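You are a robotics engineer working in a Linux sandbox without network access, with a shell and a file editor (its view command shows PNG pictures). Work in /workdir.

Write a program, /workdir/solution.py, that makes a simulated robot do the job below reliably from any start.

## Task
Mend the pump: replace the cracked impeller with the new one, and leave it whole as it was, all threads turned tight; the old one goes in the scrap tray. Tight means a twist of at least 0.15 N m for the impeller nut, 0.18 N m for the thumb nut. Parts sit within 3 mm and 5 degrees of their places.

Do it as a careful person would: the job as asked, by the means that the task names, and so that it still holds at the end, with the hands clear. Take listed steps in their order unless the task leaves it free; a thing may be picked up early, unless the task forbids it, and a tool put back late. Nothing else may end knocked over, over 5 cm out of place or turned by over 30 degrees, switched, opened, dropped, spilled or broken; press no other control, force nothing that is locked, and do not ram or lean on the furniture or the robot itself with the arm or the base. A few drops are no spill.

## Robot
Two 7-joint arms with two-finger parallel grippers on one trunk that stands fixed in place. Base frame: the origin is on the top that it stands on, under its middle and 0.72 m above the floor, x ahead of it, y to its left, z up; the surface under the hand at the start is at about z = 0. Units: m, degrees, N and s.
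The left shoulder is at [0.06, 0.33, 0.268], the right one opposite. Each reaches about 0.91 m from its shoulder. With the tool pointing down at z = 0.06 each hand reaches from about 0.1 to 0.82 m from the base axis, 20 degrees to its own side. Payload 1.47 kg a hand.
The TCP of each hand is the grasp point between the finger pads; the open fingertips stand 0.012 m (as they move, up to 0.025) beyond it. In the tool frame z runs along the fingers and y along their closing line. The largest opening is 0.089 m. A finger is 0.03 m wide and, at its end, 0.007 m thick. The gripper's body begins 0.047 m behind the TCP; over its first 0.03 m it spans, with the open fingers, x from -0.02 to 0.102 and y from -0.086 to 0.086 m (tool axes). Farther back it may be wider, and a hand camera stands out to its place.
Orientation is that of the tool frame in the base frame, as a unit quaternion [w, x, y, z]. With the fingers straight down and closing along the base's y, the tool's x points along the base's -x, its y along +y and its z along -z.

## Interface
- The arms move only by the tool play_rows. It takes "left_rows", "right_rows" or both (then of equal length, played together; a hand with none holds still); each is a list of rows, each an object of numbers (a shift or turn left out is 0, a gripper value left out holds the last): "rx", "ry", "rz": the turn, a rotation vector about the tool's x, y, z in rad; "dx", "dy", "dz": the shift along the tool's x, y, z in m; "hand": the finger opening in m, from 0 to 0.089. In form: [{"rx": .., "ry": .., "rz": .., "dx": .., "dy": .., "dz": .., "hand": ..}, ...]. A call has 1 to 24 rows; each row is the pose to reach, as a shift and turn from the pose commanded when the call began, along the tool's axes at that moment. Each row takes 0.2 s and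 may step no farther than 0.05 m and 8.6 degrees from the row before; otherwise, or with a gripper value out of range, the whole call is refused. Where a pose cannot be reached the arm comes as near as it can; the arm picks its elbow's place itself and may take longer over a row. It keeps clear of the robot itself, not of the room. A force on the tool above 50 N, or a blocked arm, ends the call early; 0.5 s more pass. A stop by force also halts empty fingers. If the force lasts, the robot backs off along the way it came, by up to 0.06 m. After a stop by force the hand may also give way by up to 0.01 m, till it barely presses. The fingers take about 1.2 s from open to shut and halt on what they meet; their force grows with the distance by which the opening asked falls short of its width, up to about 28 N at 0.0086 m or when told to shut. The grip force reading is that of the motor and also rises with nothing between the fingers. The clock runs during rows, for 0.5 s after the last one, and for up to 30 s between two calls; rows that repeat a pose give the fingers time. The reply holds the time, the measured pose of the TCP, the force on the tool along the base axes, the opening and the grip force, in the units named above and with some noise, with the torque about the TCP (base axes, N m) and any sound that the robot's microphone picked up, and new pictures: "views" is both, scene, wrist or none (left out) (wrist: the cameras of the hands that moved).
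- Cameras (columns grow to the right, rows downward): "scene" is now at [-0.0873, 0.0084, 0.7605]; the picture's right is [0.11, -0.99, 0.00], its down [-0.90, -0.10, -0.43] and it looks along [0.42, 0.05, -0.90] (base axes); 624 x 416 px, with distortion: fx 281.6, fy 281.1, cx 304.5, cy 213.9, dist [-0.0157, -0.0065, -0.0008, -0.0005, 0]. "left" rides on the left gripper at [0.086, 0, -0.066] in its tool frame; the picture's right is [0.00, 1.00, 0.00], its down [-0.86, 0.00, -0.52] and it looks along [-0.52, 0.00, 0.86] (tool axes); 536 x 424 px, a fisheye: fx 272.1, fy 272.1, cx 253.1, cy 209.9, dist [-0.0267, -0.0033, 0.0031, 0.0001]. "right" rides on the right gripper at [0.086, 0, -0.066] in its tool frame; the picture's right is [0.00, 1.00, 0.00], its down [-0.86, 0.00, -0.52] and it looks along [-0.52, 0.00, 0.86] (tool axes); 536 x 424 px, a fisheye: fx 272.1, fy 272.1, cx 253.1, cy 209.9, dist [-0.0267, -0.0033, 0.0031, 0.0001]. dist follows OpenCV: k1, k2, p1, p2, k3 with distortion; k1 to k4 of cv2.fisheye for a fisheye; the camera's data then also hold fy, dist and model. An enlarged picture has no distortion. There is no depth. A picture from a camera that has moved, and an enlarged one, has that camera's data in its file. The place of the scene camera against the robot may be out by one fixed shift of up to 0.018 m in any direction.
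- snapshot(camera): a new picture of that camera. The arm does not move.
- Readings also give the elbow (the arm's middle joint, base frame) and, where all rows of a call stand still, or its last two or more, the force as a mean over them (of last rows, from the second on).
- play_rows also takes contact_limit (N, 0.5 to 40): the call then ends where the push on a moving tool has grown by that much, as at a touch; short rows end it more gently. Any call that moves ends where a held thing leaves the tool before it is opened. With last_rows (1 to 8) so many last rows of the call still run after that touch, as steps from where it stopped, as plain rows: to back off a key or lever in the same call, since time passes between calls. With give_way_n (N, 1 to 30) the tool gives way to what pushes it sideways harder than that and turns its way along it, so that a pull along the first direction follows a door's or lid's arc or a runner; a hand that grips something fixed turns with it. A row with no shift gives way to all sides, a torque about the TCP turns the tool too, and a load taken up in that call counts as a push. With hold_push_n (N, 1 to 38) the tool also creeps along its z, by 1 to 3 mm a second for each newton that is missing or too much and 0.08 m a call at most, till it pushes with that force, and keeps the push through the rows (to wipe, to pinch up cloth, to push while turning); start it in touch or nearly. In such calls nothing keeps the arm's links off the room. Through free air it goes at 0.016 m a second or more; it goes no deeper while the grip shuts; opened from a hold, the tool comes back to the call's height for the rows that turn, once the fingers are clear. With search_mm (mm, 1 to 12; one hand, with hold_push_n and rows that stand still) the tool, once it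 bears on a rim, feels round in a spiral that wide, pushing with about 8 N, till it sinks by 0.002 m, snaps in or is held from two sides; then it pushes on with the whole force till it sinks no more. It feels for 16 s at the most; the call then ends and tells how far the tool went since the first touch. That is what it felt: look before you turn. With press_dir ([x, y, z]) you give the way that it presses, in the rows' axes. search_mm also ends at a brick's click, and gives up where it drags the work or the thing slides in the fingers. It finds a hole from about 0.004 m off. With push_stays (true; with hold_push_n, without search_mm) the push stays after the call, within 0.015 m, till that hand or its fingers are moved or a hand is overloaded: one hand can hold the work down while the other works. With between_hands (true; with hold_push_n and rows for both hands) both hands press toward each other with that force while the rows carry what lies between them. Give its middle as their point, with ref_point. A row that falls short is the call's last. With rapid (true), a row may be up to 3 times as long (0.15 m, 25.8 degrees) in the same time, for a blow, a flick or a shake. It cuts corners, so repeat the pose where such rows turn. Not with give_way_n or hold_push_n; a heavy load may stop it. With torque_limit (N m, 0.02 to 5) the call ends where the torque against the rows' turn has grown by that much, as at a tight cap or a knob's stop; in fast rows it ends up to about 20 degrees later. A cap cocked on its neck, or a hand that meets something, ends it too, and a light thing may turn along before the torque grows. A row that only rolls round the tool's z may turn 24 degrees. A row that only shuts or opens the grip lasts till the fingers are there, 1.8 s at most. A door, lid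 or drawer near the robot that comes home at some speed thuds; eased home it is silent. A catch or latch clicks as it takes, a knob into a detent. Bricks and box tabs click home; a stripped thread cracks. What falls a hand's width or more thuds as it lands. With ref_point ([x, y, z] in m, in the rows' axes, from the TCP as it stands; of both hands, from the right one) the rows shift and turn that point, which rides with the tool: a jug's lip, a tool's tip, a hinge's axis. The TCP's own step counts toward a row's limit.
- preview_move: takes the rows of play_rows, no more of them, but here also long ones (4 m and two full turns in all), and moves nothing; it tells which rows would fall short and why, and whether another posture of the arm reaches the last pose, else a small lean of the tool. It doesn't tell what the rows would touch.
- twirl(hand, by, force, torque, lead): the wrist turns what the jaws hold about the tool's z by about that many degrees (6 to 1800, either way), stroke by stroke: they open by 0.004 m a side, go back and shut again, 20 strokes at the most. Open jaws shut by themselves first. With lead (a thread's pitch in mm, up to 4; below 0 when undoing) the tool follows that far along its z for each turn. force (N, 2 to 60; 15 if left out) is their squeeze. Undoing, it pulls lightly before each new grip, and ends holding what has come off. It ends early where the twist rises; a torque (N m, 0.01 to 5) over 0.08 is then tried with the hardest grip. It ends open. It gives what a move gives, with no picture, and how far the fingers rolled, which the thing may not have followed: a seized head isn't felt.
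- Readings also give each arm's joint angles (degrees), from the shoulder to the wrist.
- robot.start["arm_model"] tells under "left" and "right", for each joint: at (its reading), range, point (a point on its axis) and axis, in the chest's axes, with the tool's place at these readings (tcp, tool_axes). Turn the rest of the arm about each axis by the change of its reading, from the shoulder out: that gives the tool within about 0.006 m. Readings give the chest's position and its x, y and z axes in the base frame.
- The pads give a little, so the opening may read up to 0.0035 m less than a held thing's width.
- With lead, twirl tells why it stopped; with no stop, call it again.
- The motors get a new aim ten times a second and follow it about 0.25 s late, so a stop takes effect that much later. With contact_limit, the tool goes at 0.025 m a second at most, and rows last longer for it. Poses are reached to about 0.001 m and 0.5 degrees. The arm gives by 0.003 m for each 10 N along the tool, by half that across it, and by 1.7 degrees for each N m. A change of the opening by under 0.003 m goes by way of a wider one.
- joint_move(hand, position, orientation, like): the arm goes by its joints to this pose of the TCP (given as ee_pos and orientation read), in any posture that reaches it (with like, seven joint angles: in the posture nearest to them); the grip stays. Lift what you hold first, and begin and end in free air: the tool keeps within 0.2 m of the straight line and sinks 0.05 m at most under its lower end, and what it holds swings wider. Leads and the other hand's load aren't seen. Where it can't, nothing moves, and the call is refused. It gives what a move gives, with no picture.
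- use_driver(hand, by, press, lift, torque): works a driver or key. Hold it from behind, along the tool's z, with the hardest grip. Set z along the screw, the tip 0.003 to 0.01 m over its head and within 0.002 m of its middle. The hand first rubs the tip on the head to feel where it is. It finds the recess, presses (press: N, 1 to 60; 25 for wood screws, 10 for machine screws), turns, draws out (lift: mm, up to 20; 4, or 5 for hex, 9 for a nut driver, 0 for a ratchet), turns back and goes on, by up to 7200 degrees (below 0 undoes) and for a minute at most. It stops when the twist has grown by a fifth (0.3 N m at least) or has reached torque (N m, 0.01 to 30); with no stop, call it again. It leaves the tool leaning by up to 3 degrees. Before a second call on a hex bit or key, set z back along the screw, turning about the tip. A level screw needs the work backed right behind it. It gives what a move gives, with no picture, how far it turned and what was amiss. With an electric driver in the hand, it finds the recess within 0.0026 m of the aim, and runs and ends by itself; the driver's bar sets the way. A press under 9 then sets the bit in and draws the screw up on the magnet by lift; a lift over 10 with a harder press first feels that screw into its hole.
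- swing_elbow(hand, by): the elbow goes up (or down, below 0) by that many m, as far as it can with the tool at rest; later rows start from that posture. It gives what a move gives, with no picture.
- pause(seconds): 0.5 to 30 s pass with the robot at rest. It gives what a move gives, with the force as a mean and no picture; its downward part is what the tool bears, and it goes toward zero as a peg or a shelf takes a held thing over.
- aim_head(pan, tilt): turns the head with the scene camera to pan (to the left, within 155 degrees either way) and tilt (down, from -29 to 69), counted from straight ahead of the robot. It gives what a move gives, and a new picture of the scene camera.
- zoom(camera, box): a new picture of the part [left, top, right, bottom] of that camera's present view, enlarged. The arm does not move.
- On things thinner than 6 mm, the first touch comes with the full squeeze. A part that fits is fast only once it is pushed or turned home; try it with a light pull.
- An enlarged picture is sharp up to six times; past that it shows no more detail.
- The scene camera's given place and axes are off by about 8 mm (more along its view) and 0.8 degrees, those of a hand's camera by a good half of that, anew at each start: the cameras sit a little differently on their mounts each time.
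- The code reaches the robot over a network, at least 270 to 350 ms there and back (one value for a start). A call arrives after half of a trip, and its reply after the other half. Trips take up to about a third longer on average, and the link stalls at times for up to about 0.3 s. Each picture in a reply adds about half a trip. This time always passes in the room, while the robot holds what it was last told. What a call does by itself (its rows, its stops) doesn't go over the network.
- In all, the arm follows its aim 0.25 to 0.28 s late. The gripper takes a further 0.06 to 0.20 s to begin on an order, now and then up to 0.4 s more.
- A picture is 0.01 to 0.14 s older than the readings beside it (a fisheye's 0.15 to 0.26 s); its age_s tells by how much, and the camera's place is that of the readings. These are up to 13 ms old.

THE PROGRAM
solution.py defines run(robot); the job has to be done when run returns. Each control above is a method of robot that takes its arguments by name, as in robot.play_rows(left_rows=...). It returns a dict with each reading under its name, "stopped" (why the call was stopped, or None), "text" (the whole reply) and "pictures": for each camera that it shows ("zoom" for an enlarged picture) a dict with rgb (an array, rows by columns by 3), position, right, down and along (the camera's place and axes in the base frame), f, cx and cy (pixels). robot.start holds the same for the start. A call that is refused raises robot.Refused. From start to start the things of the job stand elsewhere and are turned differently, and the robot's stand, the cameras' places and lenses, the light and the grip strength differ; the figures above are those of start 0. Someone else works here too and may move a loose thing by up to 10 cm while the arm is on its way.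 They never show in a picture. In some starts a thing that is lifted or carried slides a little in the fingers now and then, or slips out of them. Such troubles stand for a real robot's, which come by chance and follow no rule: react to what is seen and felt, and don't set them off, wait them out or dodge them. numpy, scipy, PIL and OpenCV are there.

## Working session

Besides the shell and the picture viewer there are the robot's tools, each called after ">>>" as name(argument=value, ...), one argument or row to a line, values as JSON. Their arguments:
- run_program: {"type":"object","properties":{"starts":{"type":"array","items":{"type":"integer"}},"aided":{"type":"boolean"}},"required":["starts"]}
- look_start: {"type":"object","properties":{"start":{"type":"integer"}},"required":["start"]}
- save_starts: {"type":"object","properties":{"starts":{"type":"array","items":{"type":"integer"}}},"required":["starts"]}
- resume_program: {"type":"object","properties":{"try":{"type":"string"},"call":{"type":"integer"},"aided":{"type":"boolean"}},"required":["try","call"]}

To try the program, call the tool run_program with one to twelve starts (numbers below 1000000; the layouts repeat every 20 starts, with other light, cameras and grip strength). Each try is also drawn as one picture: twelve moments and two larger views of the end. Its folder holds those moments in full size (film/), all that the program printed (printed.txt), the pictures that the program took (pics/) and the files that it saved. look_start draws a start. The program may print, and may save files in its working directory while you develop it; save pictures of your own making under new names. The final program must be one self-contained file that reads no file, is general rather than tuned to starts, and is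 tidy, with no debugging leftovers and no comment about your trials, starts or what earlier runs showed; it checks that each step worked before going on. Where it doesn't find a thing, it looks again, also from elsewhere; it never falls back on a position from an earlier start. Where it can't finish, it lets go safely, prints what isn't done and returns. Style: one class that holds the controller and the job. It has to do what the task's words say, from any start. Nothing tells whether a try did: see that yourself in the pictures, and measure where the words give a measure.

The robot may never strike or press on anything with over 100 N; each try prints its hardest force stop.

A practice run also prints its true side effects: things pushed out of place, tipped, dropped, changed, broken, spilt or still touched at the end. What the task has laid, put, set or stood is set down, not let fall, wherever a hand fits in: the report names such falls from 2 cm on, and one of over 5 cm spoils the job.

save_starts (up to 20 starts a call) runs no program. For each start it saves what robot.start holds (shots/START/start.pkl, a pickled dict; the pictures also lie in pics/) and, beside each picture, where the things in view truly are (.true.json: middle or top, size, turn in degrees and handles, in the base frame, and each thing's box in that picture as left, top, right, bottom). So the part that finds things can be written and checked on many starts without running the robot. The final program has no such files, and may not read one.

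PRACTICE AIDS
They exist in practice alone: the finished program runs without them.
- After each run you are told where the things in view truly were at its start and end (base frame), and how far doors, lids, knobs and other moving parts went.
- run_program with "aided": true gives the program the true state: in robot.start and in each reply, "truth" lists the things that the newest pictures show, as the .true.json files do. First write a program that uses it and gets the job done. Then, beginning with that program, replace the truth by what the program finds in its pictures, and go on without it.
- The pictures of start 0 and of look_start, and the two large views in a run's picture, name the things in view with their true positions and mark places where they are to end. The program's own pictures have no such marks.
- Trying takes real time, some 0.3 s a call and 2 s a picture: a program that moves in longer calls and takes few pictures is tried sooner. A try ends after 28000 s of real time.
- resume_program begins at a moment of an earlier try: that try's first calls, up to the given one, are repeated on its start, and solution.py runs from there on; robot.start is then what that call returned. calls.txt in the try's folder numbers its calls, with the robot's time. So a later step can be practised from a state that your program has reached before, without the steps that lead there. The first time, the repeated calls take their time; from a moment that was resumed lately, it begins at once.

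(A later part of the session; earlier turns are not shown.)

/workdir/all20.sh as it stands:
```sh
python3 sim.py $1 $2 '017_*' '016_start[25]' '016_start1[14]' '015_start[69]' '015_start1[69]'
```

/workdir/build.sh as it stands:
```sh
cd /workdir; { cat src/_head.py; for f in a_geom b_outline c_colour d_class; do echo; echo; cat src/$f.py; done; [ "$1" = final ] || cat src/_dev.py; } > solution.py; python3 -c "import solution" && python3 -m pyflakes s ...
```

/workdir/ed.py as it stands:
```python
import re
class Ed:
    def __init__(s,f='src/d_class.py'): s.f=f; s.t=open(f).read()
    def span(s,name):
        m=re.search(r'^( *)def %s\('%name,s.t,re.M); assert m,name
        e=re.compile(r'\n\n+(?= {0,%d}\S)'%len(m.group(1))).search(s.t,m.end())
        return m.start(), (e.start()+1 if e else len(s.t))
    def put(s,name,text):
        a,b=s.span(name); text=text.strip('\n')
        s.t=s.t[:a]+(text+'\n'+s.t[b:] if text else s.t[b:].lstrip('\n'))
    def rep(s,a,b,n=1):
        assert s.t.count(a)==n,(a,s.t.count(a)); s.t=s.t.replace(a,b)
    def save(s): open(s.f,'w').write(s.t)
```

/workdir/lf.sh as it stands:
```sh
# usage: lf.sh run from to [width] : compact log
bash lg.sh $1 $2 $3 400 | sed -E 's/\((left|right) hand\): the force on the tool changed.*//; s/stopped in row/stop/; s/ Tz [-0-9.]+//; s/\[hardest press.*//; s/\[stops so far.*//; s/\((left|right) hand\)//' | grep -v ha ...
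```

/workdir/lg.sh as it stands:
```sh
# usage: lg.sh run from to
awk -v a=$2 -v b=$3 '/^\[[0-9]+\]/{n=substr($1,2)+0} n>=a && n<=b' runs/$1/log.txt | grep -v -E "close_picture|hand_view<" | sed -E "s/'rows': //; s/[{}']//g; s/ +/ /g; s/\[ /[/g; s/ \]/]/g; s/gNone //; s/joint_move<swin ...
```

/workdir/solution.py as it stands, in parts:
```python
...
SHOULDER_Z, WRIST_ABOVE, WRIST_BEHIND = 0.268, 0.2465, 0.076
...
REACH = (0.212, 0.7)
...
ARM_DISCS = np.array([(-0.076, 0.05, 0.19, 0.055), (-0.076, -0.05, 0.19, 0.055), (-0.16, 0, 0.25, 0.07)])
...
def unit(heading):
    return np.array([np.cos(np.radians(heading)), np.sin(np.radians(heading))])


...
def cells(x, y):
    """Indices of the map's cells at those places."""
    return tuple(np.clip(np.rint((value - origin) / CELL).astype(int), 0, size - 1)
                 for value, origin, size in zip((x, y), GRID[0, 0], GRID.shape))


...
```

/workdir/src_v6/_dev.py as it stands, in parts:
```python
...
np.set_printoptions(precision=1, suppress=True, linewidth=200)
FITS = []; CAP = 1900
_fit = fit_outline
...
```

>>> run_program(
  starts=[20,21,22,25,27,28,29,30,33,35,36,38],
  aided=true,
)

```text
start 20: the program ran to its end; ended at 1525 s after 695 calls; force stops 0; side effects: none; picture: runs/021_start20/film.png
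truly, at the start (base frame, m): new impeller middle [0.121, -0.054, 0.015], turned 145.0 degrees; impeller guard middle [0.17, 0.113, 0.117], turned -135.0 degrees; impeller nut middle [0.17, 0.113, 0.12], turned -135.0 degrees; thumb nut middle [0.214, 0.158, 0.149], turned -135.0 degrees; thumb nut middle [0.125, 0.069, 0.149], turned -135.0 degrees; cracked impeller middle [0.168, 0.111, 0.095], turned -135.0 degrees; pump scrap top [0.449, 0.371, 0.004], turned -135.0 degrees; leaflet middle [0.497, 0.053, 0.133], turned -139.0 degrees; scrap tray middle [0.449, 0.371, 0.015], turned -135.0 degrees
truly, at the end (base frame, m): new impeller middle [0.17, -0.159, 0.015], turned 91.0 degrees; impeller guard middle [0.236, 0.023, 0.045], turned -129.0 degrees; impeller nut middle [0.183, -0.019, 0.011], turned -161.0 degrees; thumb nut middle [0.339, 0.189, 0.01], turned -54.0 degrees; thumb nut middle [0.062, -0.697, 0.014], turned 72.0 degrees; cracked impeller middle [0.168, 0.111, 0.095], turned -133.0 degrees; pump scrap top [0.449, 0.371, 0.004], turned -135.0 degrees
['False', 'True', 'False']

start 21: the program ran to its end; ended at 1195 s after 601 calls; force stops 0; side effects: none; picture: runs/021_start21/film.png
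truly, at the start (base frame, m): new impeller middle [0.204, -0.136, 0.015], turned -175.0 degrees; impeller guard middle [0.17, 0.113, 0.117], turned -135.0 degrees; impeller nut middle [0.17, 0.113, 0.12], turned -135.0 degrees; thumb nut middle [0.214, 0.158, 0.149], turned -135.0 degrees; thumb nut middle [0.125, 0.069, 0.149], turned -135.0 degrees; cracked impeller middle [0.168, 0.111, 0.095], turned -135.0 degrees; pump scrap top [0.449, 0.371, 0.004], turned -135.0 degrees; leaflet middle [0.559, 0.14, 0.133], turned -145.0 degrees; scrap tray middle [0.449, 0.371, 0.015], turned -135.0 degrees
truly, at the end (base frame, m): new impeller middle [0.183, -0.102, 0.015], turned 17.0 degrees; impeller guard middle [0.319, -0.043, 0.044], turned -63.0 degrees; impeller nut middle [0.362, -0.165, 0.011], turned -119.0 degrees; thumb nut middle [0.262, -0.21, 0.01], turned 20.0 degrees; thumb nut middle [0.323, 0.213, 0.01], turned -19.0 degrees; cracked impeller middle [0.168, 0.111, 0.095], turned -135.0 degrees; pump scrap top [0.449, 0.371, 0.004], turned -135.0 degrees
['True', 'True', 'True', 'True', 'True', 'True', 'True', 'False']

start 22: the program ran to its end; ended at 1408 s after 673 calls; force stops 0; side effects: pump thumb1 was dropped, not set down; pump guard was dropped, not set down; picture: runs/021_start22/film.png
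truly, at the start (base frame, m): new impeller middle [0.246, -0.156, 0.015], turned 35.0 degrees; impeller guard middle [0.24, 0.113, 0.117], turned -135.0 degrees; impeller nut middle [0.24, 0.113, 0.12], turned -135.0 degrees; thumb nut middle [0.285, 0.158, 0.149], turned -135.0 degrees; thumb nut middle [0.196, 0.069, 0.149], turned -135.0 degrees; cracked impeller middle [0.239, 0.111, 0.095], turned -135.0 degrees; pump scrap top [0.52, 0.371, 0.004], turned -135.0 degrees; leaflet middle [0.659, 0.143, 0.133], turned -133.0 degrees
truly, at the end (base frame, m): new impeller middle [0.18, -0.013, 0.015], turned -150.0 degrees; impeller guard middle [0.403, -0.121, 0.044], turned -154.0 degrees; impeller nut middle [0.421, 0.035, 0.011], turned 74.0 degrees; thumb nut middle [0.229, -0.169, 0.01], turned 39.0 degrees; thumb nut middle [0.303, -0.34, 0.01], turned 150.0 degrees; cracked impeller middle [0.239, 0.111, 0.095], turned -135.0 degrees; pump scrap top [0.52, 0.371, 0.004], turned -135.0 degrees
['True', 'True', 'True', 'True', 'True', 'True', 'True', 'True']

start 25: the program ran to its end; ended at 1541 s after 745 calls; force stops 0; side effects: pump guard was dropped, not set down; pump thumb0 was dropped, not set down; picture: runs/021_start25/film.png
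truly, at the start (base frame, m): new impeller middle [0.195, -0.09, 0.015], turned 141.0 degrees; impeller guard middle [0.24, 0.113, 0.117], turned -135.0 degrees; impeller nut middle [0.24, 0.113, 0.12], turned -135.0 degrees; thumb nut middle [0.285, 0.158, 0.149], turned -135.0 degrees; thumb nut middle [0.196, 0.069, 0.149], turned -135.0 degrees; cracked impeller middle [0.239, 0.111, 0.095], turned -135.0 degrees; pump scrap top [0.52, 0.371, 0.004], turned -135.0 degrees; scrap tray middle [0.52, 0.371, 0.015], turned -135.0 degrees; leaflet middle [0.636, 0.131, 0.133], turned -152.0 degrees
truly, at the end (base frame, m): new impeller middle [0.186, 0.005, 0.015], turned 107.0 degrees; impeller guard middle [0.452, -0.178, 0.044], turned 48.0 degrees; impeller nut middle [0.289, -0.049, 0.011], turned -175.0 degrees; thumb nut middle [0.368, -0.258, 0.01], turned -180.0 degrees; thumb nut middle [0.278, -0.26, 0.01], turned -54.0 degrees; cracked impeller middle [0.239, 0.111, 0.095], turned -133.0 degrees; pump scrap top [0.52, 0.371, 0.004], turned -135.0 degrees
['True', 'True', 'True', 'True', 'True', 'True', 'True', 'True']

start 27: the program ran to its end; ended at 1440 s after 660 calls; force stops 0; side effects: none; picture: runs/021_start27/film.png
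truly, at the start (base frame, m): new impeller middle [0.22, -0.13, 0.015], turned -46.0 degrees; impeller guard middle [0.205, 0.148, 0.117], turned -135.0 degrees; impeller nut middle [0.205, 0.148, 0.12], turned -135.0 degrees; thumb nut middle [0.25, 0.193, 0.149], turned -135.0 degrees; thumb nut middle [0.161, 0.104, 0.149], turned -135.0 degrees; cracked impeller middle [0.203, 0.147, 0.095], turned -135.0 degrees; pump scrap top [0.484, 0.407, 0.004], turned -135.0 degrees; leaflet middle [0.564, 0.222, 0.133], turned -133.0 degrees; scrap tray middle [0.484, 0.407, 0.015], turned -135.0 degrees
truly, at the end (base frame, m): new impeller middle [0.08, -0.16, 0.015], turned 154.0 degrees; impeller guard middle [0.161, -0.001, 0.044], turned 10.0 degrees; thumb nut middle [0.323, 0.027, 0.01], turned -159.0 degrees; thumb nut middle [0.16, -0.01, 0.01], turned 101.0 degrees; cracked impeller middle [0.203, 0.147, 0.095], turned -135.0 degrees; pump scrap top [0.484, 0.407, 0.004], turned -135.0 degrees
['True', 'True', 'False', 'True']

start 28: the program ran to its end; ended at 1558 s after 750 calls; force stops 1, the hardest at 50 N; side effects: pump thumb0 was dropped, not set down; pump thumb1 was dropped, not set down; pump guard was dropped, not set down; picture: runs/021_start28/film.png
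truly, at the start (base frame, m): new impeller middle [0.174, -0.038, 0.015], turned 56.0 degrees; impeller guard middle [0.205, 0.148, 0.117], turned -135.0 degrees; impeller nut middle [0.205, 0.148, 0.12], turned -135.0 degrees; thumb nut middle [0.25, 0.193, 0.149], turned -135.0 degrees; thumb nut middle [0.161, 0.104, 0.149], turned -135.0 degrees; cracked impeller middle [0.203, 0.147, 0.095], turned -135.0 degrees; pump scrap top [0.484, 0.407, 0.004], turned -135.0 degrees; scrap tray middle [0.484, 0.407, 0.015], turned -135.0 degrees; leaflet middle [0.553, 0.152, 0.133], turned -135.0 degrees
truly, at the end (base frame, m): new impeller middle [0.119, -0.085, 0.015], turned 167.0 degrees; impeller guard middle [0.207, -0.488, 0.043], turned -156.0 degrees; impeller nut middle [0.256, 0.013, 0.011], turned -80.0 degrees; thumb nut middle [0.314, -0.094, 0.01], turned 121.0 degrees; thumb nut middle [0.427, -0.131, 0.01], turned 40.0 degrees; cracked impeller middle [0.203, 0.147, 0.095], turned -135.0 degrees; pump scrap top [0.484, 0.407, 0.004], turned -135.0 degrees
['True', 'True', 'True', 'True', 'True', 'False']

start 29: the program ran to its end; ended at 1409 s after 677 calls; force stops 0; side effects: none; picture: runs/021_start29/film.png
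truly, at the start (base frame, m): new impeller middle [0.107, 0.09, 0.015], turned -131.0 degrees; impeller guard middle [0.24, 0.184, 0.117], turned -135.0 degrees; impeller nut middle [0.24, 0.184, 0.12], turned -135.0 degrees; thumb nut middle [0.285, 0.228, 0.149], turned -135.0 degrees; thumb nut middle [0.196, 0.139, 0.149], turned -135.0 degrees; cracked impeller middle [0.239, 0.182, 0.095], turned -135.0 degrees; pump scrap top [0.52, 0.442, 0.004], turned -135.0 degrees; leaflet middle [0.553, 0.093, 0.133], turned -134.0 degrees; scrap tray middle [0.52, 0.442, 0.015], turned -135.0 degrees
truly, at the end (base frame, m): new impeller middle [0.119, -0.112, 0.015], turned -38.0 degrees; impeller guard middle [0.351, -0.197, 0.044], turned 147.0 degrees; thumb nut middle [0.294, 0.004, 0.01], turned 75.0 degrees; thumb nut middle [0.053, 0.115, 0.01], turned -63.0 degrees; cracked impeller middle [0.239, 0.182, 0.095], turned -135.0 degrees; pump scrap top [0.52, 0.442, 0.004], turned -135.0 degrees
['True', 'True', 'True', 'False', 'True']

start 30: the program ran to its end; ended at 1692 s after 789 calls; force stops 0; side effects: none; picture: runs/021_start30/film.png
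truly, at the start (base frame, m): new impeller middle [0.214, -0.057, 0.015], turned -42.0 degrees; impeller guard middle [0.24, 0.2, 0.117], turned -90.0 degrees; impeller nut middle [0.24, 0.2, 0.12], turned -90.0 degrees; thumb nut middle [0.24, 0.263, 0.149], turned -90.0 degrees; thumb nut middle [0.24, 0.137, 0.149], turned -90.0 degrees; cracked impeller middle [0.24, 0.197, 0.095], turned -90.0 degrees; pump scrap top [0.255, 0.58, 0.004], turned -90.0 degrees; leaflet middle [0.502, 0.398, 0.133], turned -78.0 degrees; scrap tray middle [0.255, 0.58, 0.015], turned -90.0 degrees
truly, at the end (base frame, m): new impeller middle [0.209, 0.036, 0.015], turned 62.0 degrees; impeller guard middle [0.281, -0.129, 0.044], turned 75.0 degrees; impeller nut middle [0.481, 0.025, 0.011], turned 24.0 degrees; thumb nut middle [0.369, 0.105, 0.01], turned -160.0 degrees; thumb nut middle [0.586, -0.158, 0.01], turned -25.0 degrees; cracked impeller middle [0.24, 0.197, 0.095], turned -90.0 degrees; pump scrap top [0.255, 0.58, 0.004], turned -90.0 degrees
['True', 'True', 'True', 'True', 'True', 'True']

start 33: the program ran to its end; ended at 1660 s after 812 calls; force stops 0; side effects: none; picture: runs/021_start33/film.png
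truly, at the start (base frame, m): new impeller middle [0.177, -0.036, 0.015], turned -21.0 degrees; impeller guard middle [0.19, 0.15, 0.117], turned -90.0 degrees; impeller nut middle [0.19, 0.15, 0.12], turned -90.0 degrees; thumb nut middle [0.19, 0.213, 0.149], turned -90.0 degrees; thumb nut middle [0.19, 0.087, 0.149], turned -90.0 degrees; cracked impeller middle [0.19, 0.147, 0.095], turned -90.0 degrees; pump scrap top [0.205, 0.53, 0.004], turned -90.0 degrees; leaflet middle [0.471, 0.455, 0.133], turned -75.0 degrees; scrap tray middle [0.205, 0.53, 0.015], turned -90.0 degrees
truly, at the end (base frame, m): new impeller middle [0.155, -0.055, 0.015], turned -147.0 degrees; impeller guard middle [0.438, 0.09, 0.044], turned -172.0 degrees; impeller nut middle [0.269, -0.144, 0.011], turned 137.0 degrees; thumb nut middle [0.352, -0.242, 0.01], turned 33.0 degrees; thumb nut middle [0.313, -0.067, 0.01], turned -18.0 degrees; cracked impeller middle [0.19, 0.147, 0.095], turned -90.0 degrees; pump scrap top [0.205, 0.53, 0.004], turned -90.0 degrees
['True', 'True', 'True', 'True', 'True']

start 35: the program ran to its end; ended at 1556 s after 765 calls; force stops 0; side effects: pump guard on the floor; pump guard was dropped, not set down; pump thumb1 was dropped, not set down; pump thumb0 was dropped, not set down; picture: runs/021_start35/film.png
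truly, at the start (base frame, m): new impeller middle [0.121, -0.04, 0.015], turned 117.0 degrees; impeller guard middle [0.219, -0.205, 0.117], turned 135.0 degrees; impeller nut middle [0.219, -0.205, 0.12], turned 135.0 degrees; thumb nut middle [0.264, -0.25, 0.149], turned 135.0 degrees; thumb nut middle [0.175, -0.161, 0.149], turned 135.0 degrees; cracked impeller middle [0.217, -0.203, 0.095], turned 135.0 degrees; pump scrap top [0.477, -0.484, 0.004], turned 135.0 degrees; leaflet middle [0.223, -0.627, 0.133], turned 131.0 degrees; scrap tray middle [0.477, -0.484, 0.015], turned 135.0 degrees
truly, at the end (base frame, m): new impeller middle [0.146, 0.051, 0.015], turned -151.0 degrees; impeller guard middle [1.065, -0.062, -0.675], turned 44.0 degrees; impeller nut middle [0.188, -0.003, 0.011], turned 44.0 degrees; thumb nut middle [0.385, -0.126, 0.01], turned -22.0 degrees; thumb nut middle [0.088, -0.104, 0.01], turned -165.0 degrees; cracked impeller middle [0.217, -0.203, 0.095], turned 135.0 degrees; pump scrap top [0.477, -0.484, 0.004], turned 135.0 degrees
['False', 'True', 'True', 'True', 'True', 'True', 'True']

start 36: the program ran to its end; ended at 603 s after 263 calls; force stops 0; side effects: pump guard is still touched; picture: runs/021_start36/film.png
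truly, at the start (base frame, m): new impeller middle [0.27, 0.284, 0.015], turned 9.0 degrees; impeller guard middle [0.17, 0.113, 0.117], turned -135.0 degrees; impeller nut middle [0.17, 0.113, 0.12], turned -135.0 degrees; thumb nut middle [0.214, 0.158, 0.149], turned -135.0 degrees; thumb nut middle [0.125, 0.069, 0.149], turned -135.0 degrees; cracked impeller middle [0.168, 0.111, 0.095], turned -135.0 degrees; pump scrap top [0.449, 0.371, 0.004], turned -135.0 degrees; leaflet middle [0.488, 0.09, 0.133], turned -148.0 degrees; scrap tray middle [0.449, 0.371, 0.015], turned -135.0 degrees
truly, at the end (base frame, m): new impeller middle [0.27, 0.284, 0.015], turned 9.0 degrees; impeller guard middle [0.327, -0.221, 0.125], turned 47.0 degrees; impeller nut middle [0.326, -0.283, 0.011], turned 37.0 degrees; thumb nut middle [0.32, 0.21, 0.01], turned -21.0 degrees; thumb nut middle [0.18, -0.051, 0.01], turned 161.0 degrees; cracked impeller middle [0.168, 0.111, 0.095], turned -135.0 degrees; pump scrap top [0.449, 0.371, 0.004], turned -135.0 degrees; leaflet middle [0.488, 0.09, 0.133], turned -148.0 degrees
['False']

start 38: the program ran to its end; ended at 1547 s after 723 calls; force stops 0; side effects: none; picture: runs/021_start38/film.png
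truly, at the start (base frame, m): new impeller middle [0.105, -0.037, 0.015], turned -141.0 degrees; impeller guard middle [0.17, 0.113, 0.117], turned -135.0 degrees; impeller nut middle [0.17, 0.113, 0.12], turned -135.0 degrees; thumb nut middle [0.214, 0.158, 0.149], turned -135.0 degrees; thumb nut middle [0.125, 0.069, 0.149], turned -135.0 degrees; cracked impeller middle [0.168, 0.111, 0.095], turned -135.0 degrees; pump scrap top [0.449, 0.371, 0.004], turned -135.0 degrees; leaflet middle [0.518, 0.034, 0.133], turned -140.0 degrees; scrap tray middle [0.449, 0.371, 0.015], turned -135.0 degrees
truly, at the end (base frame, m): new impeller middle [0.073, -0.151, 0.015], turned 29.0 degrees; impeller guard middle [0.34, -0.25, 0.044], turned 66.0 degrees; impeller nut middle [0.163, -0.049, 0.011], turned -122.0 degrees; thumb nut middle [0.201, 0.376, 0.01], turned -179.0 degrees; thumb nut middle [0.228, -0.116, 0.01], turned -98.0 degrees; cracked impeller middle [0.168, 0.111, 0.095], turned -135.0 degrees; pump scrap top [0.449, 0.371, 0.004], turned -135.0 degrees
['True', 'True', 'True', 'True', 'False', 'True']
```

```bash
cd /workdir; python3 t22.py '021_*' | grep -vE "^ [a-z ]+[0-9]+: L[0-9]+\[[^]]*\]  => True"
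```

```text
== 021_start20
 guard 183: L0[259,13,45 90/90 q94] !203 fingers met something on their; L1[253,16,45 90/90 q94] !226 fingers met something on their; L2[248,26,44 90/90 q93] !250 fingers did not close on guard; L3[221,33,46 91/90 q94] !271 fingers met something on their;  => False 174
 near thumb nut 370: L6[167,101,74 103/0 q52] !424 thumb nut is not found; L7[168,101,73 102/0 q47] !518 thumb nut is not found; L8[159,109,82 118/0 q45] !570 thumb nut is not found;  => False 450
L9[203,-14,0 3/0 q93] !616 fingers met something on their; L10[181,-19,0 3/0 q94] !643 fingers met something on their; L11[182,-19,0 1/0 q95] !667 fingers met something on their; L12[182,-19,0 1/0 q94] !692 fingers met something on their; 
== 021_start21
 guard 171: L0[300,-66,30 57/56 q94] tilt56 L1[291,-21,1 1/0 q95]  => True 93
 near thumb nut 255: L3[170,123,86 90/90 q56] L4[48,86,13 90/90 q95] L5[305,-219,13 90/90 q96] tilt70 L6[304,-282,0 0/0 q96]  => True 146
 far thumb nut 373: L8[324,122,13 90/90 q94] tilt50 L9[261,-210,0 0/0 q95]  => True 87
 guard 435: L10[374,-107,30 57/56 q94] tilt50 L11[318,-43,0 1/0 q95]  => True 97
 near thumb nut 521: L13[177,110,72 56/180 q51] L14[234,22,19 179/180 q95] !565 no clear way there is known; L15[319,209,19 180/180 q96] !592 arm fell short of its aim;  => False 120
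== 021_start22
 guard 172: L0[358,-48,30 57/56 q94] tilt56 L1[356,-37,0 1/0 q96]  => True 76
 near thumb nut 259: L3[218,-5,19 180/180 q95] tilt70 L4[345,-255,13 90/90 q96] tilt70 L5[346,-257,0 0/0 q95]  => True 130
 far thumb nut 384: L8[374,99,19 180/180 q95] tilt70 L9[225,-163,14 91/90 q95] tilt70 L10[228,-168,0 0/0 q95]  => True 138
 guard 466: L11[447,-192,80 149/150 q93] tilt70 L12[407,-160,44 90/90 q95] L13[345,-103,44 90/90 q94] tilt70 L14[402,-120,0 0/0 q96]  => True 186
 near thumb nut 598: L16[363,-85,13 90/90 q93] L17[257,-97,13 90/90 q96] tilt70 L18[302,-340,0 0/0 q95]  => True 134
== 021_start25
 far thumb nut 314: L5[336,-25,19 180/180 q96] tilt70 L6[304,-320,19 180/180 q96] tilt70 !372 thumb nut is no longer between; L7[314,-322,19 180/180 q96] tilt70 L8[370,-259,13 90/90 q96] L9[362,-239,13 89/90 q96] tilt70 L10[368,-257,0 0/0 q95]  => True 284
 guard 486: L11[578,-142,81 150/150 q92] !510 fingers met something on their; L12[567,-152,80 149/150 q92] tilt70 L13[358,-199,80 149/150 q92] tilt70 L14[325,-172,45 91/90 q94] tilt70 L15[452,-177,0 0/0 q96]  => True 275
 near thumb nut 672: L17[253,-18,19 179/180 q95] tilt70 L18[274,-262,13 90/90 q96] tilt70 L19[278,-260,0 0/0 q95]  => True 132
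== 021_start27
 impeller nut 487:  => False 316
== 021_start28
 guard 171: L0[325,-269,30 56/56 q94] tilt56 L1[325,-220,0 1/0 q96]  => True 73
 near thumb nut 243: L3[363,-47,19 180/180 q95] tilt60 L4[428,-135,13 89/90 q94] tilt60 L5[427,-130,0 0/0 q95]  => True 165
 far thumb nut 420: L8[338,50,20 174/173 q92] !442 fingers met something on their; L9[340,48,20 171/173 q91] tilt60 !476 thumb nut is no longer between; L10[336,-78,5 45/44 q90] L11[305,-54,6 47/44 q91] tilt47 L12[314,-93,0 0/0 q96]  => True 238
 guard 562: !607 guard is not found;  => False 428
== 021_start29
 guard 177: L0[333,-133,30 57/56 q94] tilt56 L1[351,-197,0 1/0 q96]  => True 86
 new impeller 240: L2[179,40,30 178/180 q89] tilt60 L3[176,-179,29 137/137 q88] L4[197,-83,29 137/137 q89] tilt60 !325 impeller is no longer between ; L5[168,-86,29 136/137 q89] tilt70 L6[117,-110,0 1/0 q93]  => True 266
 near thumb nut 404: L8[208,17,13 90/90 q95] tilt70 !430 thumb nut is no longer between; L9[182,-9,19 179/180 q96] tilt70 L10[50,119,14 91/90 q96] tilt70 L11[52,114,0 0/0 q95]  => True 194
 impeller nut 517: L12[526,399,16 90/0 q36] L13[295,142,12 91/0 q73] !551 fingers met something on their; L14[547,450,16 90/0 q28] L15[302,148,2 10/0 q73] !594 fingers met something on their; L16[302,148,1 8/0 q76] !617 fingers met something on their; L17[302,147,1 8/0 q76] !640 fingers met something on their;  => False 254
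== 021_start30
 guard 194: L1[206,-46,45 90/90 q94] tilt70 L2[351,-128,0 0/0 q96]  => True 83
 near thumb nut 323: L5[323,86,14 91/90 q95] L6[309,48,13 90/90 q95] tilt70 !383 thumb nut is no longer between; L7[520,-62,19 180/180 q96] tilt70 L8[523,-174,19 179/180 q96] tilt70 L9[587,-141,14 91/90 q96] tilt70 L10[585,-157,0 0/0 q95]  => True 301
 impeller nut 484: L11[430,102,20 150/151 q95] tilt70 L12[447,156,21 180/180 q95] !547 impeller nut is no longer betw; L13[343,155,12 91/90 q95] tilt70 L14[435,40,0 0/0 q96]  => True 208
 guard 698: L19[217,-79,80 149/150 q93] tilt70 L20[309,-96,80 149/149 q93] tilt70 L21[321,-94,44 90/90 q95] tilt70 L22[280,-127,0 0/0 q96]  => True 202
== 021_start33
 guard 196: L0[520,174,80 149/150 q92] tilt70 L1[460,114,87 180/180 q96] tilt70 L2[460,93,81 150/150 q93] tilt70 L3[459,62,44 90/90 q94] tilt70 L4[438,90,0 0/0 q96]  => True 271
 new impeller 332: L5[35,154,30 178/180 q90] !352 stopped in row 15 (right hand); L6[36,155,30 180/180 q90] tilt70 L7[157,-53,0 0/0 q92]  => True 136
 near thumb nut 433: L9[185,158,73 90/0 q55] L10[363,60,13 90/90 q96] !489 thumb nut is no longer between; L12[249,-39,19 180/180 q96] tilt70 L13[327,-12,19 180/180 q96] tilt70 L14[314,-63,13 91/90 q96] tilt70 L15[313,-66,0 0/0 q95]  => True 289
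 impeller nut 594: L16[247,-27,12 90/90 q96] tilt70 L17[269,-143,0 0/0 q96]  => True 74
 far thumb nut 648: L18[355,405,14 91/90 q94] L19[330,214,14 91/90 q96] L20[269,-32,13 90/90 q96] tilt70 !739 thumb nut is no longer between; L21[420,-65,19 179/180 q96] tilt70 L22[372,-219,14 91/90 q95] tilt70 L23[351,-241,0 0/0 q95]  => True 293
== 021_start35
 guard 183: !227 guard is not found;  => False 386
 new impeller 396: L1[157,12,30 180/180 q92] tilt70 L2[126,71,0 0/0 q93]  => True 80
 near thumb nut 443: L3[244,-89,13 90/90 q94] L4[273,-60,13 90/90 q96] tilt70 L5[90,-107,0 0/0 q95]  => True 136
 impeller nut 532: L6[150,-43,12 90/90 q96] tilt70 L7[186,-3,0 2/0 q95]  => True 83
 near thumb nut 676: L10[94,-126,19 179/180 q96] tilt70 L11[91,-103,13 90/90 q96] tilt70 L12[87,-105,0 0/0 q95]  => True 152
== 021_start36
 guard 184: L0[374,-267,87 180/180 q96] tilt70 L1[313,-231,80 149/149 q91] tilt70 L2[295,-189,45 90/90 q93] !263 there is no free spot on bench;  => False 165
== 021_start38
 guard 182: L0[532,213,45 90/90 q94] L1[270,-258,44 90/90 q95] tilt70 L2[322,-205,0 0/0 q96]  => True 171
 impeller nut 329: L5[86,-47,21 180/180 q96] !354 arm fell short of its aim; L6[86,-47,21 180/180 q96] tilt60 L7[162,-49,0 0/0 q96]  => True 130
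 far thumb nut 417: !475 thumb nut is not found;  => False 493
 guard 658: L8[459,-202,0 0/0 q92] tilt-15 L9[339,-250,0 0/0 q96]  => True 123
```

```bash
cd /workdir && for d in runs/020_* runs/021_*; do echo "${d:5} $(grep -E '^TOSS (guard|near|far)' $d/log.txt | sed -E 's/TOSS (.)[a-z ]*\[ *[-0-9.]+ +[-0-9.]+ +([0-9]+).*\] ([0-9]+)/\1\2\/\3/' | tr '\n' ' ') slips:$(grep -c 'left the tool' $d/log.txt)"; done; for a in 25:372 28:476 29:325 29:430 30:383 30:547 33:489 33:739; do s=${a%:*}; n=${a#*:}; bash lf.sh 021_start$s $((n-2)) $((n-1)) 170 | head -2; done
```

```text
020_start0 g157/40 n204/0  slips:0
020_start1 g200/40 n151/0  slips:2
020_start10 g185/40 n212/0 f169/0  slips:1
020_start11 g231/40 n190/70  slips:0
020_start14 g256/40 n177/0 f216/0  slips:0
020_start15 g278/70 n201/0  slips:0
020_start17 g282/40 g255/80 n178/0  slips:0
020_start18 g277/70 n107/0 f160/0  slips:1
020_start3 g209/40 n195/0 f172/0 g165/40  slips:0
020_start4 g248/40 n213/0 f135/0 g187/70  slips:0
020_start6 g195/70 n168/40 f155/0 g188/40  slips:3
020_start8 g272/40 n126/0  slips:0
021_start20 g267/40 n211/0  slips:0
021_start21 g201/40 n132/0 f162/0 g156/40 n161/0  slips:0
021_start22 g247/70 n122/0 f117/0 g241/80 n215/40  slips:0
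021_start25 g281/40 n103/0 f151/0 g235/40 n125/0  slips:1
021_start27 g280/40 f106/40  slips:0
021_start28 g215/80 n213/40 f206/0 g228/40  slips:0
021_start29 g252/40 n133/0 f80/0  slips:1
021_start30 g185/80 n130/0 f203/0 g183/40  slips:4
021_start33 g155/70 n215/0 f192/70  slips:3
021_start35 g246/40 n167/0 f214/40 n171/0  slips:0
021_start36 g246/40  slips:0
021_start38 g256/40 n144/40 f167/0 g214/40  slips:0
[370] 787 JM<travel r [319.7 -289.6 98.1] yaw -96 F [0.1,-0.1,-0.2] gap 23.9 q [6 -29 2 167 1 41 103] 
[371] 788 lay_down<rescue 12 [0. 0. 0. -0. 70.] r [319.7 -289.4 98.] yaw -96 F [0.2,0.4,0.2] gap 0.1 q [6 -29 2 167 1 41 104] stop 2 : the held thing left the tool; the c
[474] 957 JM<travel r [360.2 -90.5 98.2] yaw -21 F [0.4,-0.3,-0.6] gap 27.4 q [36 -3 1 145 0 38 59] 
[475] 959 lay_down<rescue 10 [0. 0. 0. -0. 60.] r [359.6 -89.5 98.] yaw -21 F [-0.4,-0.2,-0.3] gap 27.4 q [40 5 26 149 -79 64 151] 
[323] 720 JM<travel r [179.9 -89.7 119.3] yaw -71 F [-0.1,-0.2,-0.1] gap 65.5 q [64 -31 -1 165 -1 46 135] 
[324] 722 lay_down<rescue 10 [0. 0. 0. -0. 60.] r [180.5 -90.1 119.7] yaw -72 F [-0.1,0.5,0.2] gap 0.0 q [61 -6 15 143 -16 71 157] stop 7 : the held thing left the tool; 
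[428] 908 JM<travel r [199.5 -30. 97.8] yaw -55 F [0.3,0.4,0.5] gap 27.4 q [63 -13 2 155 0 38 119] 
[429] 912 lay_down<rescue 12 [0. 0. 0. -0. 70.] r [199.7 -29.5 98.3] yaw -55 F [-0.7,-0.3,-0.5] gap 27.4 q [79 32 11 113 -36 102 164] 
[381] 831 JM<travel r [500.2 50.1 98.1] yaw 101 F [0.5,-0.5,1.0] gap 26.7 q [39 29 1 99 -1 51 -59] 
[382] 834 lay_down<rescue 12 [0. 0. 0. -0. 70.] r [501.1 49.1 97.9] yaw 100 F [1.5,-1.1,-0.3] gap 0.0 q [0 31 30 113 61 41 -125] stop 11 : the held thing left the tool; t
[545] 1163 back_off<take 5 [53.9 -0. -28.7 -0. 28.] r [420.6 96.8 160.4] yaw -114 F [-0.5,-0.7,-0.5] gap 24.6 q [48 20 1 101 0 57 163] 
[546] 1169 JM<travel r [434.3 96.1 138.7] yaw 99 F [0.5,-0.3,0.0] gap 0.0 q [47 23 1 100 0 55 -50] stopped : the held thing left the tool; the commanded pose is now the m
[487] 1038 lift<back_off 2 [0. 0. -20. -0.] r [319.6 -20.9 78.5] yaw -46 F [-0.4,0.4,-0.6] gap 26.9 
[488] 1042 JM<travel r [319.4 -11.3 96.1] yaw 88 F [1.1,0.4,-0.4] gap 0.0 q [34 1 16 139 0 38 -36] stopped : the held thing left the tool; the commanded pose is now the m
[737] 1523 JM<travel r [380.7 -9.9 98.2] yaw 135 F [-0.2,0.5,0.1] gap 12.5 q [46 8 -1 130 0 41 -90] 
[738] 1524 lay_down<rescue 12 [0. 0. 0. -0. 70.] r [382.3 -10. 98.3] yaw 135 F [1.2,-1.0,0.3] gap 0.3 q [46 8 -1 130 0 41 -90] stop 1 : the held thing left the tool; the 
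```

```bash
cd /workdir && bash lf.sh 021_start25 362 370 150; bash lf.sh 021_start28 476 477 190; bash lf.sh 021_start29 430 431 190; bash lf.sh 021_start33 731 737 150; bash lf.sh 021_start21 586 593 170; bash lf.sh 021_start38 352 355 170; grep -A3 "^\[352\]" runs/021_start33/log.txt | cut -c1-420; grep -E "TOSS|RESULT|Trouble" runs/021_start27/log.txt | cut -c1-120
```

```text
[362] 770 reach_for<rescue CL: 10,6 g0.045 [-61. -0. 0. -0. -28.] r [308.2 -318.8 79.8] yaw 35 F [0.5,-0.6,0.5] gap 45.2 q [5 -6 5 150 -11 62 -15] 
[363] 772 lift<lower CL: 5,10 [22.5 0. 42.4 -0.] r [308.3 -318.3 31.] yaw 35 F [-0.5,-0.4,0.1] gap 45.2 q [5 2 5 151 -14 52 -12] 
[364] 774 shut_on<rescue 1 g0 [0. 0. 0. -0.] r [308.4 -318.1 31.2] yaw 35 F [-0.1,0.0,0.4] gap 27.1 q [5 2 5 151 -14 52 -12] 
[365] 776 lift<draw_out CL: 14,6 [-14.1 0. -26.5 -0.] r [308.4 -318.5 61.] yaw 35 F [0.7,0.8,-0.8] gap 27.1 q [5 -2 5 150 -12 58 -14] 
[366] 778 lift<back_off 6 [-46.6 0. -87.6 -0.] r [307.8 -318.3 161.] yaw 35 F [-0.1,-0.8,-0.6] gap 27.1 q [6 -16 5 144 -9 77 -19] 
[367] 780 back_off<take 5 [53.9 0. -28.7 -0. 28.] r [357.4 -284. 160.8] yaw 35 F [-0.6,-0.3,-0.7] gap 27.1 q [8 -28 0 155 0 53 -26] 
[368] 782 JM<travel r [345.6 -285.4 137.6] yaw 35 F [-0.5,0.0,-0.9] gap 27.1 q [8 -28 0 159 0 49 -26] 
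[369] 783 JM<travel r [334.6 -287.5 119.6] yaw 35 F [0.2,-0.7,-1.0] gap 27.1 q [8 -29 0 163 0 45 -26] 
[370] 787 JM<travel r [319.7 -289.6 98.1] yaw -96 F [0.1,-0.1,-0.2] gap 23.9 q [6 -29 2 167 1 41 103] 

[476] 963 lift<lower CL: 4,17 [-71.9 0. 41.5 -0.] r [360.5 -90. 34.8] yaw -21 F [0.2,0.6,0.3] gap 0.1 q [44 19 21 145 -87 67 162] stop 15 
Trouble in recover far thumb nut: the far thumb nut is no longer between the fingers
[477] 966 lift<back_off 8 g0.045 [108.4 0. -62.6 -0.] r [359.8 -90.3 159.1] yaw -21 F [0.2,0.2,0.5] gap 45.2 q [43 -7 23 150 -71 62 139] 

[430] 916 lift<lower CL: 4,17 [-78. 0. 28.4 -0.] r [201. -29.3 28.9] yaw -55 F [-0.1,-0.3,1.7] gap 0.0 q [79 42 10 110 -37 96 168] stop 16 
Trouble in recover near thumb nut: the near thumb nut is no longer between the fingers
[431] 919 lift<back_off 9 g0.045 [123.2 0. -44.8 -0.] r [201.9 -31.7 160.6] yaw -55 F [-0.4,-0.1,-0.4] gap 45.1 q [79 24 11 114 -36 107 159] 

[731] 1512 JM<travel r [259.9 -28.7 78.2] yaw 161 F [0.1,-0.7,-0.3] gap 70.2 q [54 -4 2 150 0 34 -105] 
[732] 1514 reach_for<rescue CL: 10,2 g0.045 [-0. 0. 0. -0.] r [259.9 -29. 78.] yaw 161 F [0.3,-0.6,0.5] gap 45.5 
[733] 1516 lift<lower CL: 5,10 [0. 0. 48. -0.] r [259.6 -29.2 29.1] yaw 161 F [1.0,-0.1,0.7] gap 45.5 
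[734] 1518 shut_on<rescue 1 g0 [0. 0. 0. -0.] r [259.6 -29.4 29.] yaw 161 F [0.8,-0.3,0.1] gap 26.9 
[735] 1520 lift<draw_out CL: 14,6 [0. 0. -30. -0.] r [259.9 -30. 61.] yaw 161 F [-0.1,-0.6,-1.1] gap 26.9 
[736] 1521 lift<back_off 2 [0. 0. -20. -0.] r [259.9 -31.1 80.] yaw 161 F [-0.1,0.1,-0.9] gap 26.9 
[737] 1523 JM<travel r [380.7 -9.9 98.2] yaw 135 F [-0.2,0.5,0.1] gap 12.5 q [46 8 -1 130 0 41 -90] 

[586] 1164 JM<travel r [321.7 273.9 79.1] yaw 88 F [-0.3,0.3,0.4] gap 70.3 q [66 46 0 74 0 59 -21] 
[587] 1168 reach_for<rescue CL: 10,6 g0.045 [-61. -0. 0. -0. -28.] r [320.4 213.4 78.8] yaw 88 F [0.9,0.2,1.1] gap 45.6 q [69 67 -3 36 -6 102 -20] 
[588] 1171 lift<lower CL: 5,10 [22.5 0. 42.4 -0.] r [319.2 212.7 30.7] yaw 88 F [0.6,-0.4,-0.1] gap 45.6 q [69 69 -3 40 -6 96 -19] 
[589] 1172 centre<shut_on 1 [0.4 0.5 -0.2 -0.] r [320.3 213.8 30.9] yaw 88 F [-0.4,-0.3,-0.1] gap 45.6 q [69 69 -3 39 -6 97 -19] 
[590] 1173 shut_on<rescue 1 g0 [0. 0. 0. -0.] r [320.2 213.8 30.9] yaw 88 F [0.5,-0.3,0.5] gap 27.4 q [69 69 -3 39 -6 97 -19] 
[591] 1175 lift<draw_out CL: 14,6 [-14.1 0. -26.5 -0.] r [320.6 213.2 60.2] yaw 88 F [-0.2,0.7,-1.0] gap 27.4 q [69 67 -3 38 -6 100 -20] 
[592] 1177 lift<back_off 6 [-46.6 0. -87.6 -0.] r [319.7 211.1 126.3] yaw 88 F [-1.5,0.9,-0.9] gap 27.4 q [69 70 -4 21 -6 113 -22] [right hand out of reach,approached as 
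Trouble in recover near thumb nut: the arm fell short of its aim
[593] 1178 lift<back_off 2 [-15.8 0. -29.8 -0.] r [319. 210.1 135.3] yaw 88 F [-0.3,-0.8,0.0] gap 27.4 q [70 67 -8 27 -3 111 -23] [right hand out of reach,approached as f
Trouble in recover near thumb nut: the arm fell short of its aim

[352] 758 JM<travel r [95.6 -103.4 92.2] yaw -135 F [0.0,0.2,0.5] gap 70.0 q [81 -38 0 174 0 44 -143] 
[353] 765 JM<travel r [95.5 -103.2 83.1] yaw -80 F [-0.5,-0.2,0.7] gap 70.0 q [77 -36 5 174 4 41 158] 
[354] 768 reach_for<rescue CL: 10,6 g0.041999999999999996 [-61. 0. 0. -0. -28.] r [89.7 -68.2 82.8] yaw -80 F [-0.4,-0.1,0.8] gap 41.9 q [77 -37 10 180 26 23 143] ["right
Trouble in recover impeller nut: the arm fell short of its aim
[355] 770 lift<back_off 5 [-21.3 0. -74.2 -0.] r [90.5 -67.7 160.3] yaw -80 F [0.5,-0.5,0.0] gap 41.9 q [70 -55 11 174 20 47 146] 

[352] 792 move<lift<lower {'contact_limit': 5, 'rows': '15 gNone [32.9  0.  61.8 -0. ]'} r [ 38.  151.2  38. ] yaw -66 F [0.2, -0.5, 0.6] Tz -0.01 gap 88.3 q [ 49  22  45 144  35  -8 119] stopped in row 15 (right hand): the arm was blocked (arm near the robot's body); the commanded pose is now the measured one ['stops so far: 1']
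Trouble in 'recover new impeller': stopped in row 15 (right hand): the arm was blocked (arm near the robot's body); the commanded pose is now the measured one
[353] 794 move<lift<back_off {'rows': '7 gNone [ -57.3    0.  -107.7   -0. ]'} r [ 38.4 150.9 159.4] yaw -66 F [-0.6, 0.0, 0.5] Tz 0.01 gap 88.3 q [ 41  -6  51 142  44  20 120]  ['stops so far: 1']
[354] 796 move<back_off<attempt {'rows': '5 gNone [ 53.9  -0.  -28.7  -0.   28. ]'} r [ 61.9  96.  160.9] yaw -66 F [0.2, 0.5, 0.5] Tz 0.0 gap 88.3 q [ 30  -6  58 132   7  51 150]  ['stops so far: 1']
TOSS guard [234.7 -15.6 280.2 171.3] 40
RESULT guard True 26 calls 172 189
TOSS new impeller [ 217.4 -149.2  136.7  185.5] 80
RESULT new impeller True 45 calls 200 223
Trouble in 'toss': the near thumb nut is not found
Trouble in 'toss': the near thumb nut is not found
Trouble in 'toss': the near thumb nut is not found
Trouble in 'toss': the near thumb nut is not found
TOSS impeller nut [322.2  -0.5 141.1 -15.4] 40
Trouble in 'recover impeller nut': the impeller nut is not found
Trouble in 'recover impeller nut': the impeller nut is not found
Trouble in 'recover impeller nut': the impeller nut is not found
Trouble in 'recover impeller nut': the impeller nut is not found
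RESULT impeller nut False 316 calls 489 626
TOSS far thumb nut [339.5   7.2 106.8 110.7] 40
RESULT far thumb nut True 26 calls 640 658
```

```bash
cd /workdir && cat > e35.py <<'EOF'
from ed import Ed
e=Ed()
e.rep('''        return np.hstack([rooms, from_mast[:, :-len(ARM_DISCS)], from_walls]).min(1)
''','''        unstretched = 5 * (0.647 - np.hypot(reach - WRIST_BEHIND, poses[:, 2:3] + WRIST_ABOVE * up - SHOULDER_Z))
        return np.hstack([rooms, from_mast[:, :-len(ARM_DISCS)], from_walls, unstretched]).min(1)
''')
e.rep('''            rooms -= np.linalg.norm(leaning[:, :2] - self.base, axis=1) < REACH[0]
''','''            wrists = leaning[:, :2] - WRIST_ABOVE * unit(tilt)[1] * unit(poses[:, 3]).T
            for places in (leaning[:, :2], wrists):
                reach = np.linalg.norm(places - self.base, axis=1)
                rooms -= (reach < REACH[0]) | (reach > REACH[1] + 0.001 * tilt)
''')
e.rep('''            found = [patch for patch in found if self.heights[cells(*patch.place[:2])] < 0.2]
''','''            heights = self.heights if thing is self.new else self.fixed
            found = [patch for patch in found if heights[cells(*patch.place[:2])] < 0.2]
''')
e.rep('''        merits = np.interp(rooms, (0.003, 0.015, 0.025, 0.045), (0, 0.035, 0.045, 0.049), left=-np.inf) - costs
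''','''        merits = np.interp(rooms, (-0.006 if tilt else -0.03, 0.003, 0.015, 0.025, 0.045),
                           (-1, 0, 0.035, 0.045, 0.049), left=-np.inf) - costs
''')
e.save()
EOF
python3 e35.py; bash build.sh; grep -n "np.clip(cosines" solution.py; time bash all20.sh 0.05 2 | cut -c1-260 | tail; awk 'length>120' solution.py | grep -v "^ *\(if\|print\|LIES\|st =\|kk\|extra\|cv2\|pickle\|L =\|v =\|state\)" | cut -c1-130
```

```text
1612 solution.py
412:    return heading_of(wrist) + np.degrees(np.arccos(np.clip(cosines, -1, 1))) * [-1, 1]
017_start0 800 OK 498 z0.27 ['DROP guard [array([ 0.07 ,  0.21 ,  0.   , 52.779]), np.int64(57), -124.27603802724076]'] {'no clear way there is known': 1, 'the new impeller does not stand where a hand can get at it': 5}
017_start8 1901 FAIL Not done: fit the impeller nut; fit the guard 224 z0.22 ['DROP impeller nut [array([  0.167,   0.234,   0.   , -78.196]), np.int64(0), 127.7113439214719]'] {'touch -0.006': 3, 'touch -0.010': 3, 'touch -0.009': 3, 'touch -0.013': 2}
39 of 40 drops 57
        """Stop over a thing and take its pose closely. Tells whether it stands upright about where it was thought to."""
        """The best pose at which to set the held part on the bench, and its merit; a shared spot is one for both arms."""
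real	3m25.331s
user	6m35.390s
sys	0m1.702s
```

```bash
cd /workdir && cat > e36.py <<'EOF'
from ed import Ed
e=Ed()
e.rep('lean > 150 and part is not self.guard','lean > 120 and part is not self.guard')
e.rep('"""Stop over a thing and take its pose closely. Tells whether it stands upright about where it was thought to."""','"""Stop over a thing and take its pose closely. Tells whether it stands upright about where it was."""')
e.rep('"""The best pose at which to set the held part on the bench, and its merit; a shared spot is one for both arms."""','"""The best pose at which to set the held part down, and its merit; both arms reach a shared spot."""')
e.save()
EOF
python3 e36.py; sed -i 's/CAP = 1900/CAP = 2600/' src/_dev.py; bash build.sh
```

```text
1612 solution.py
```

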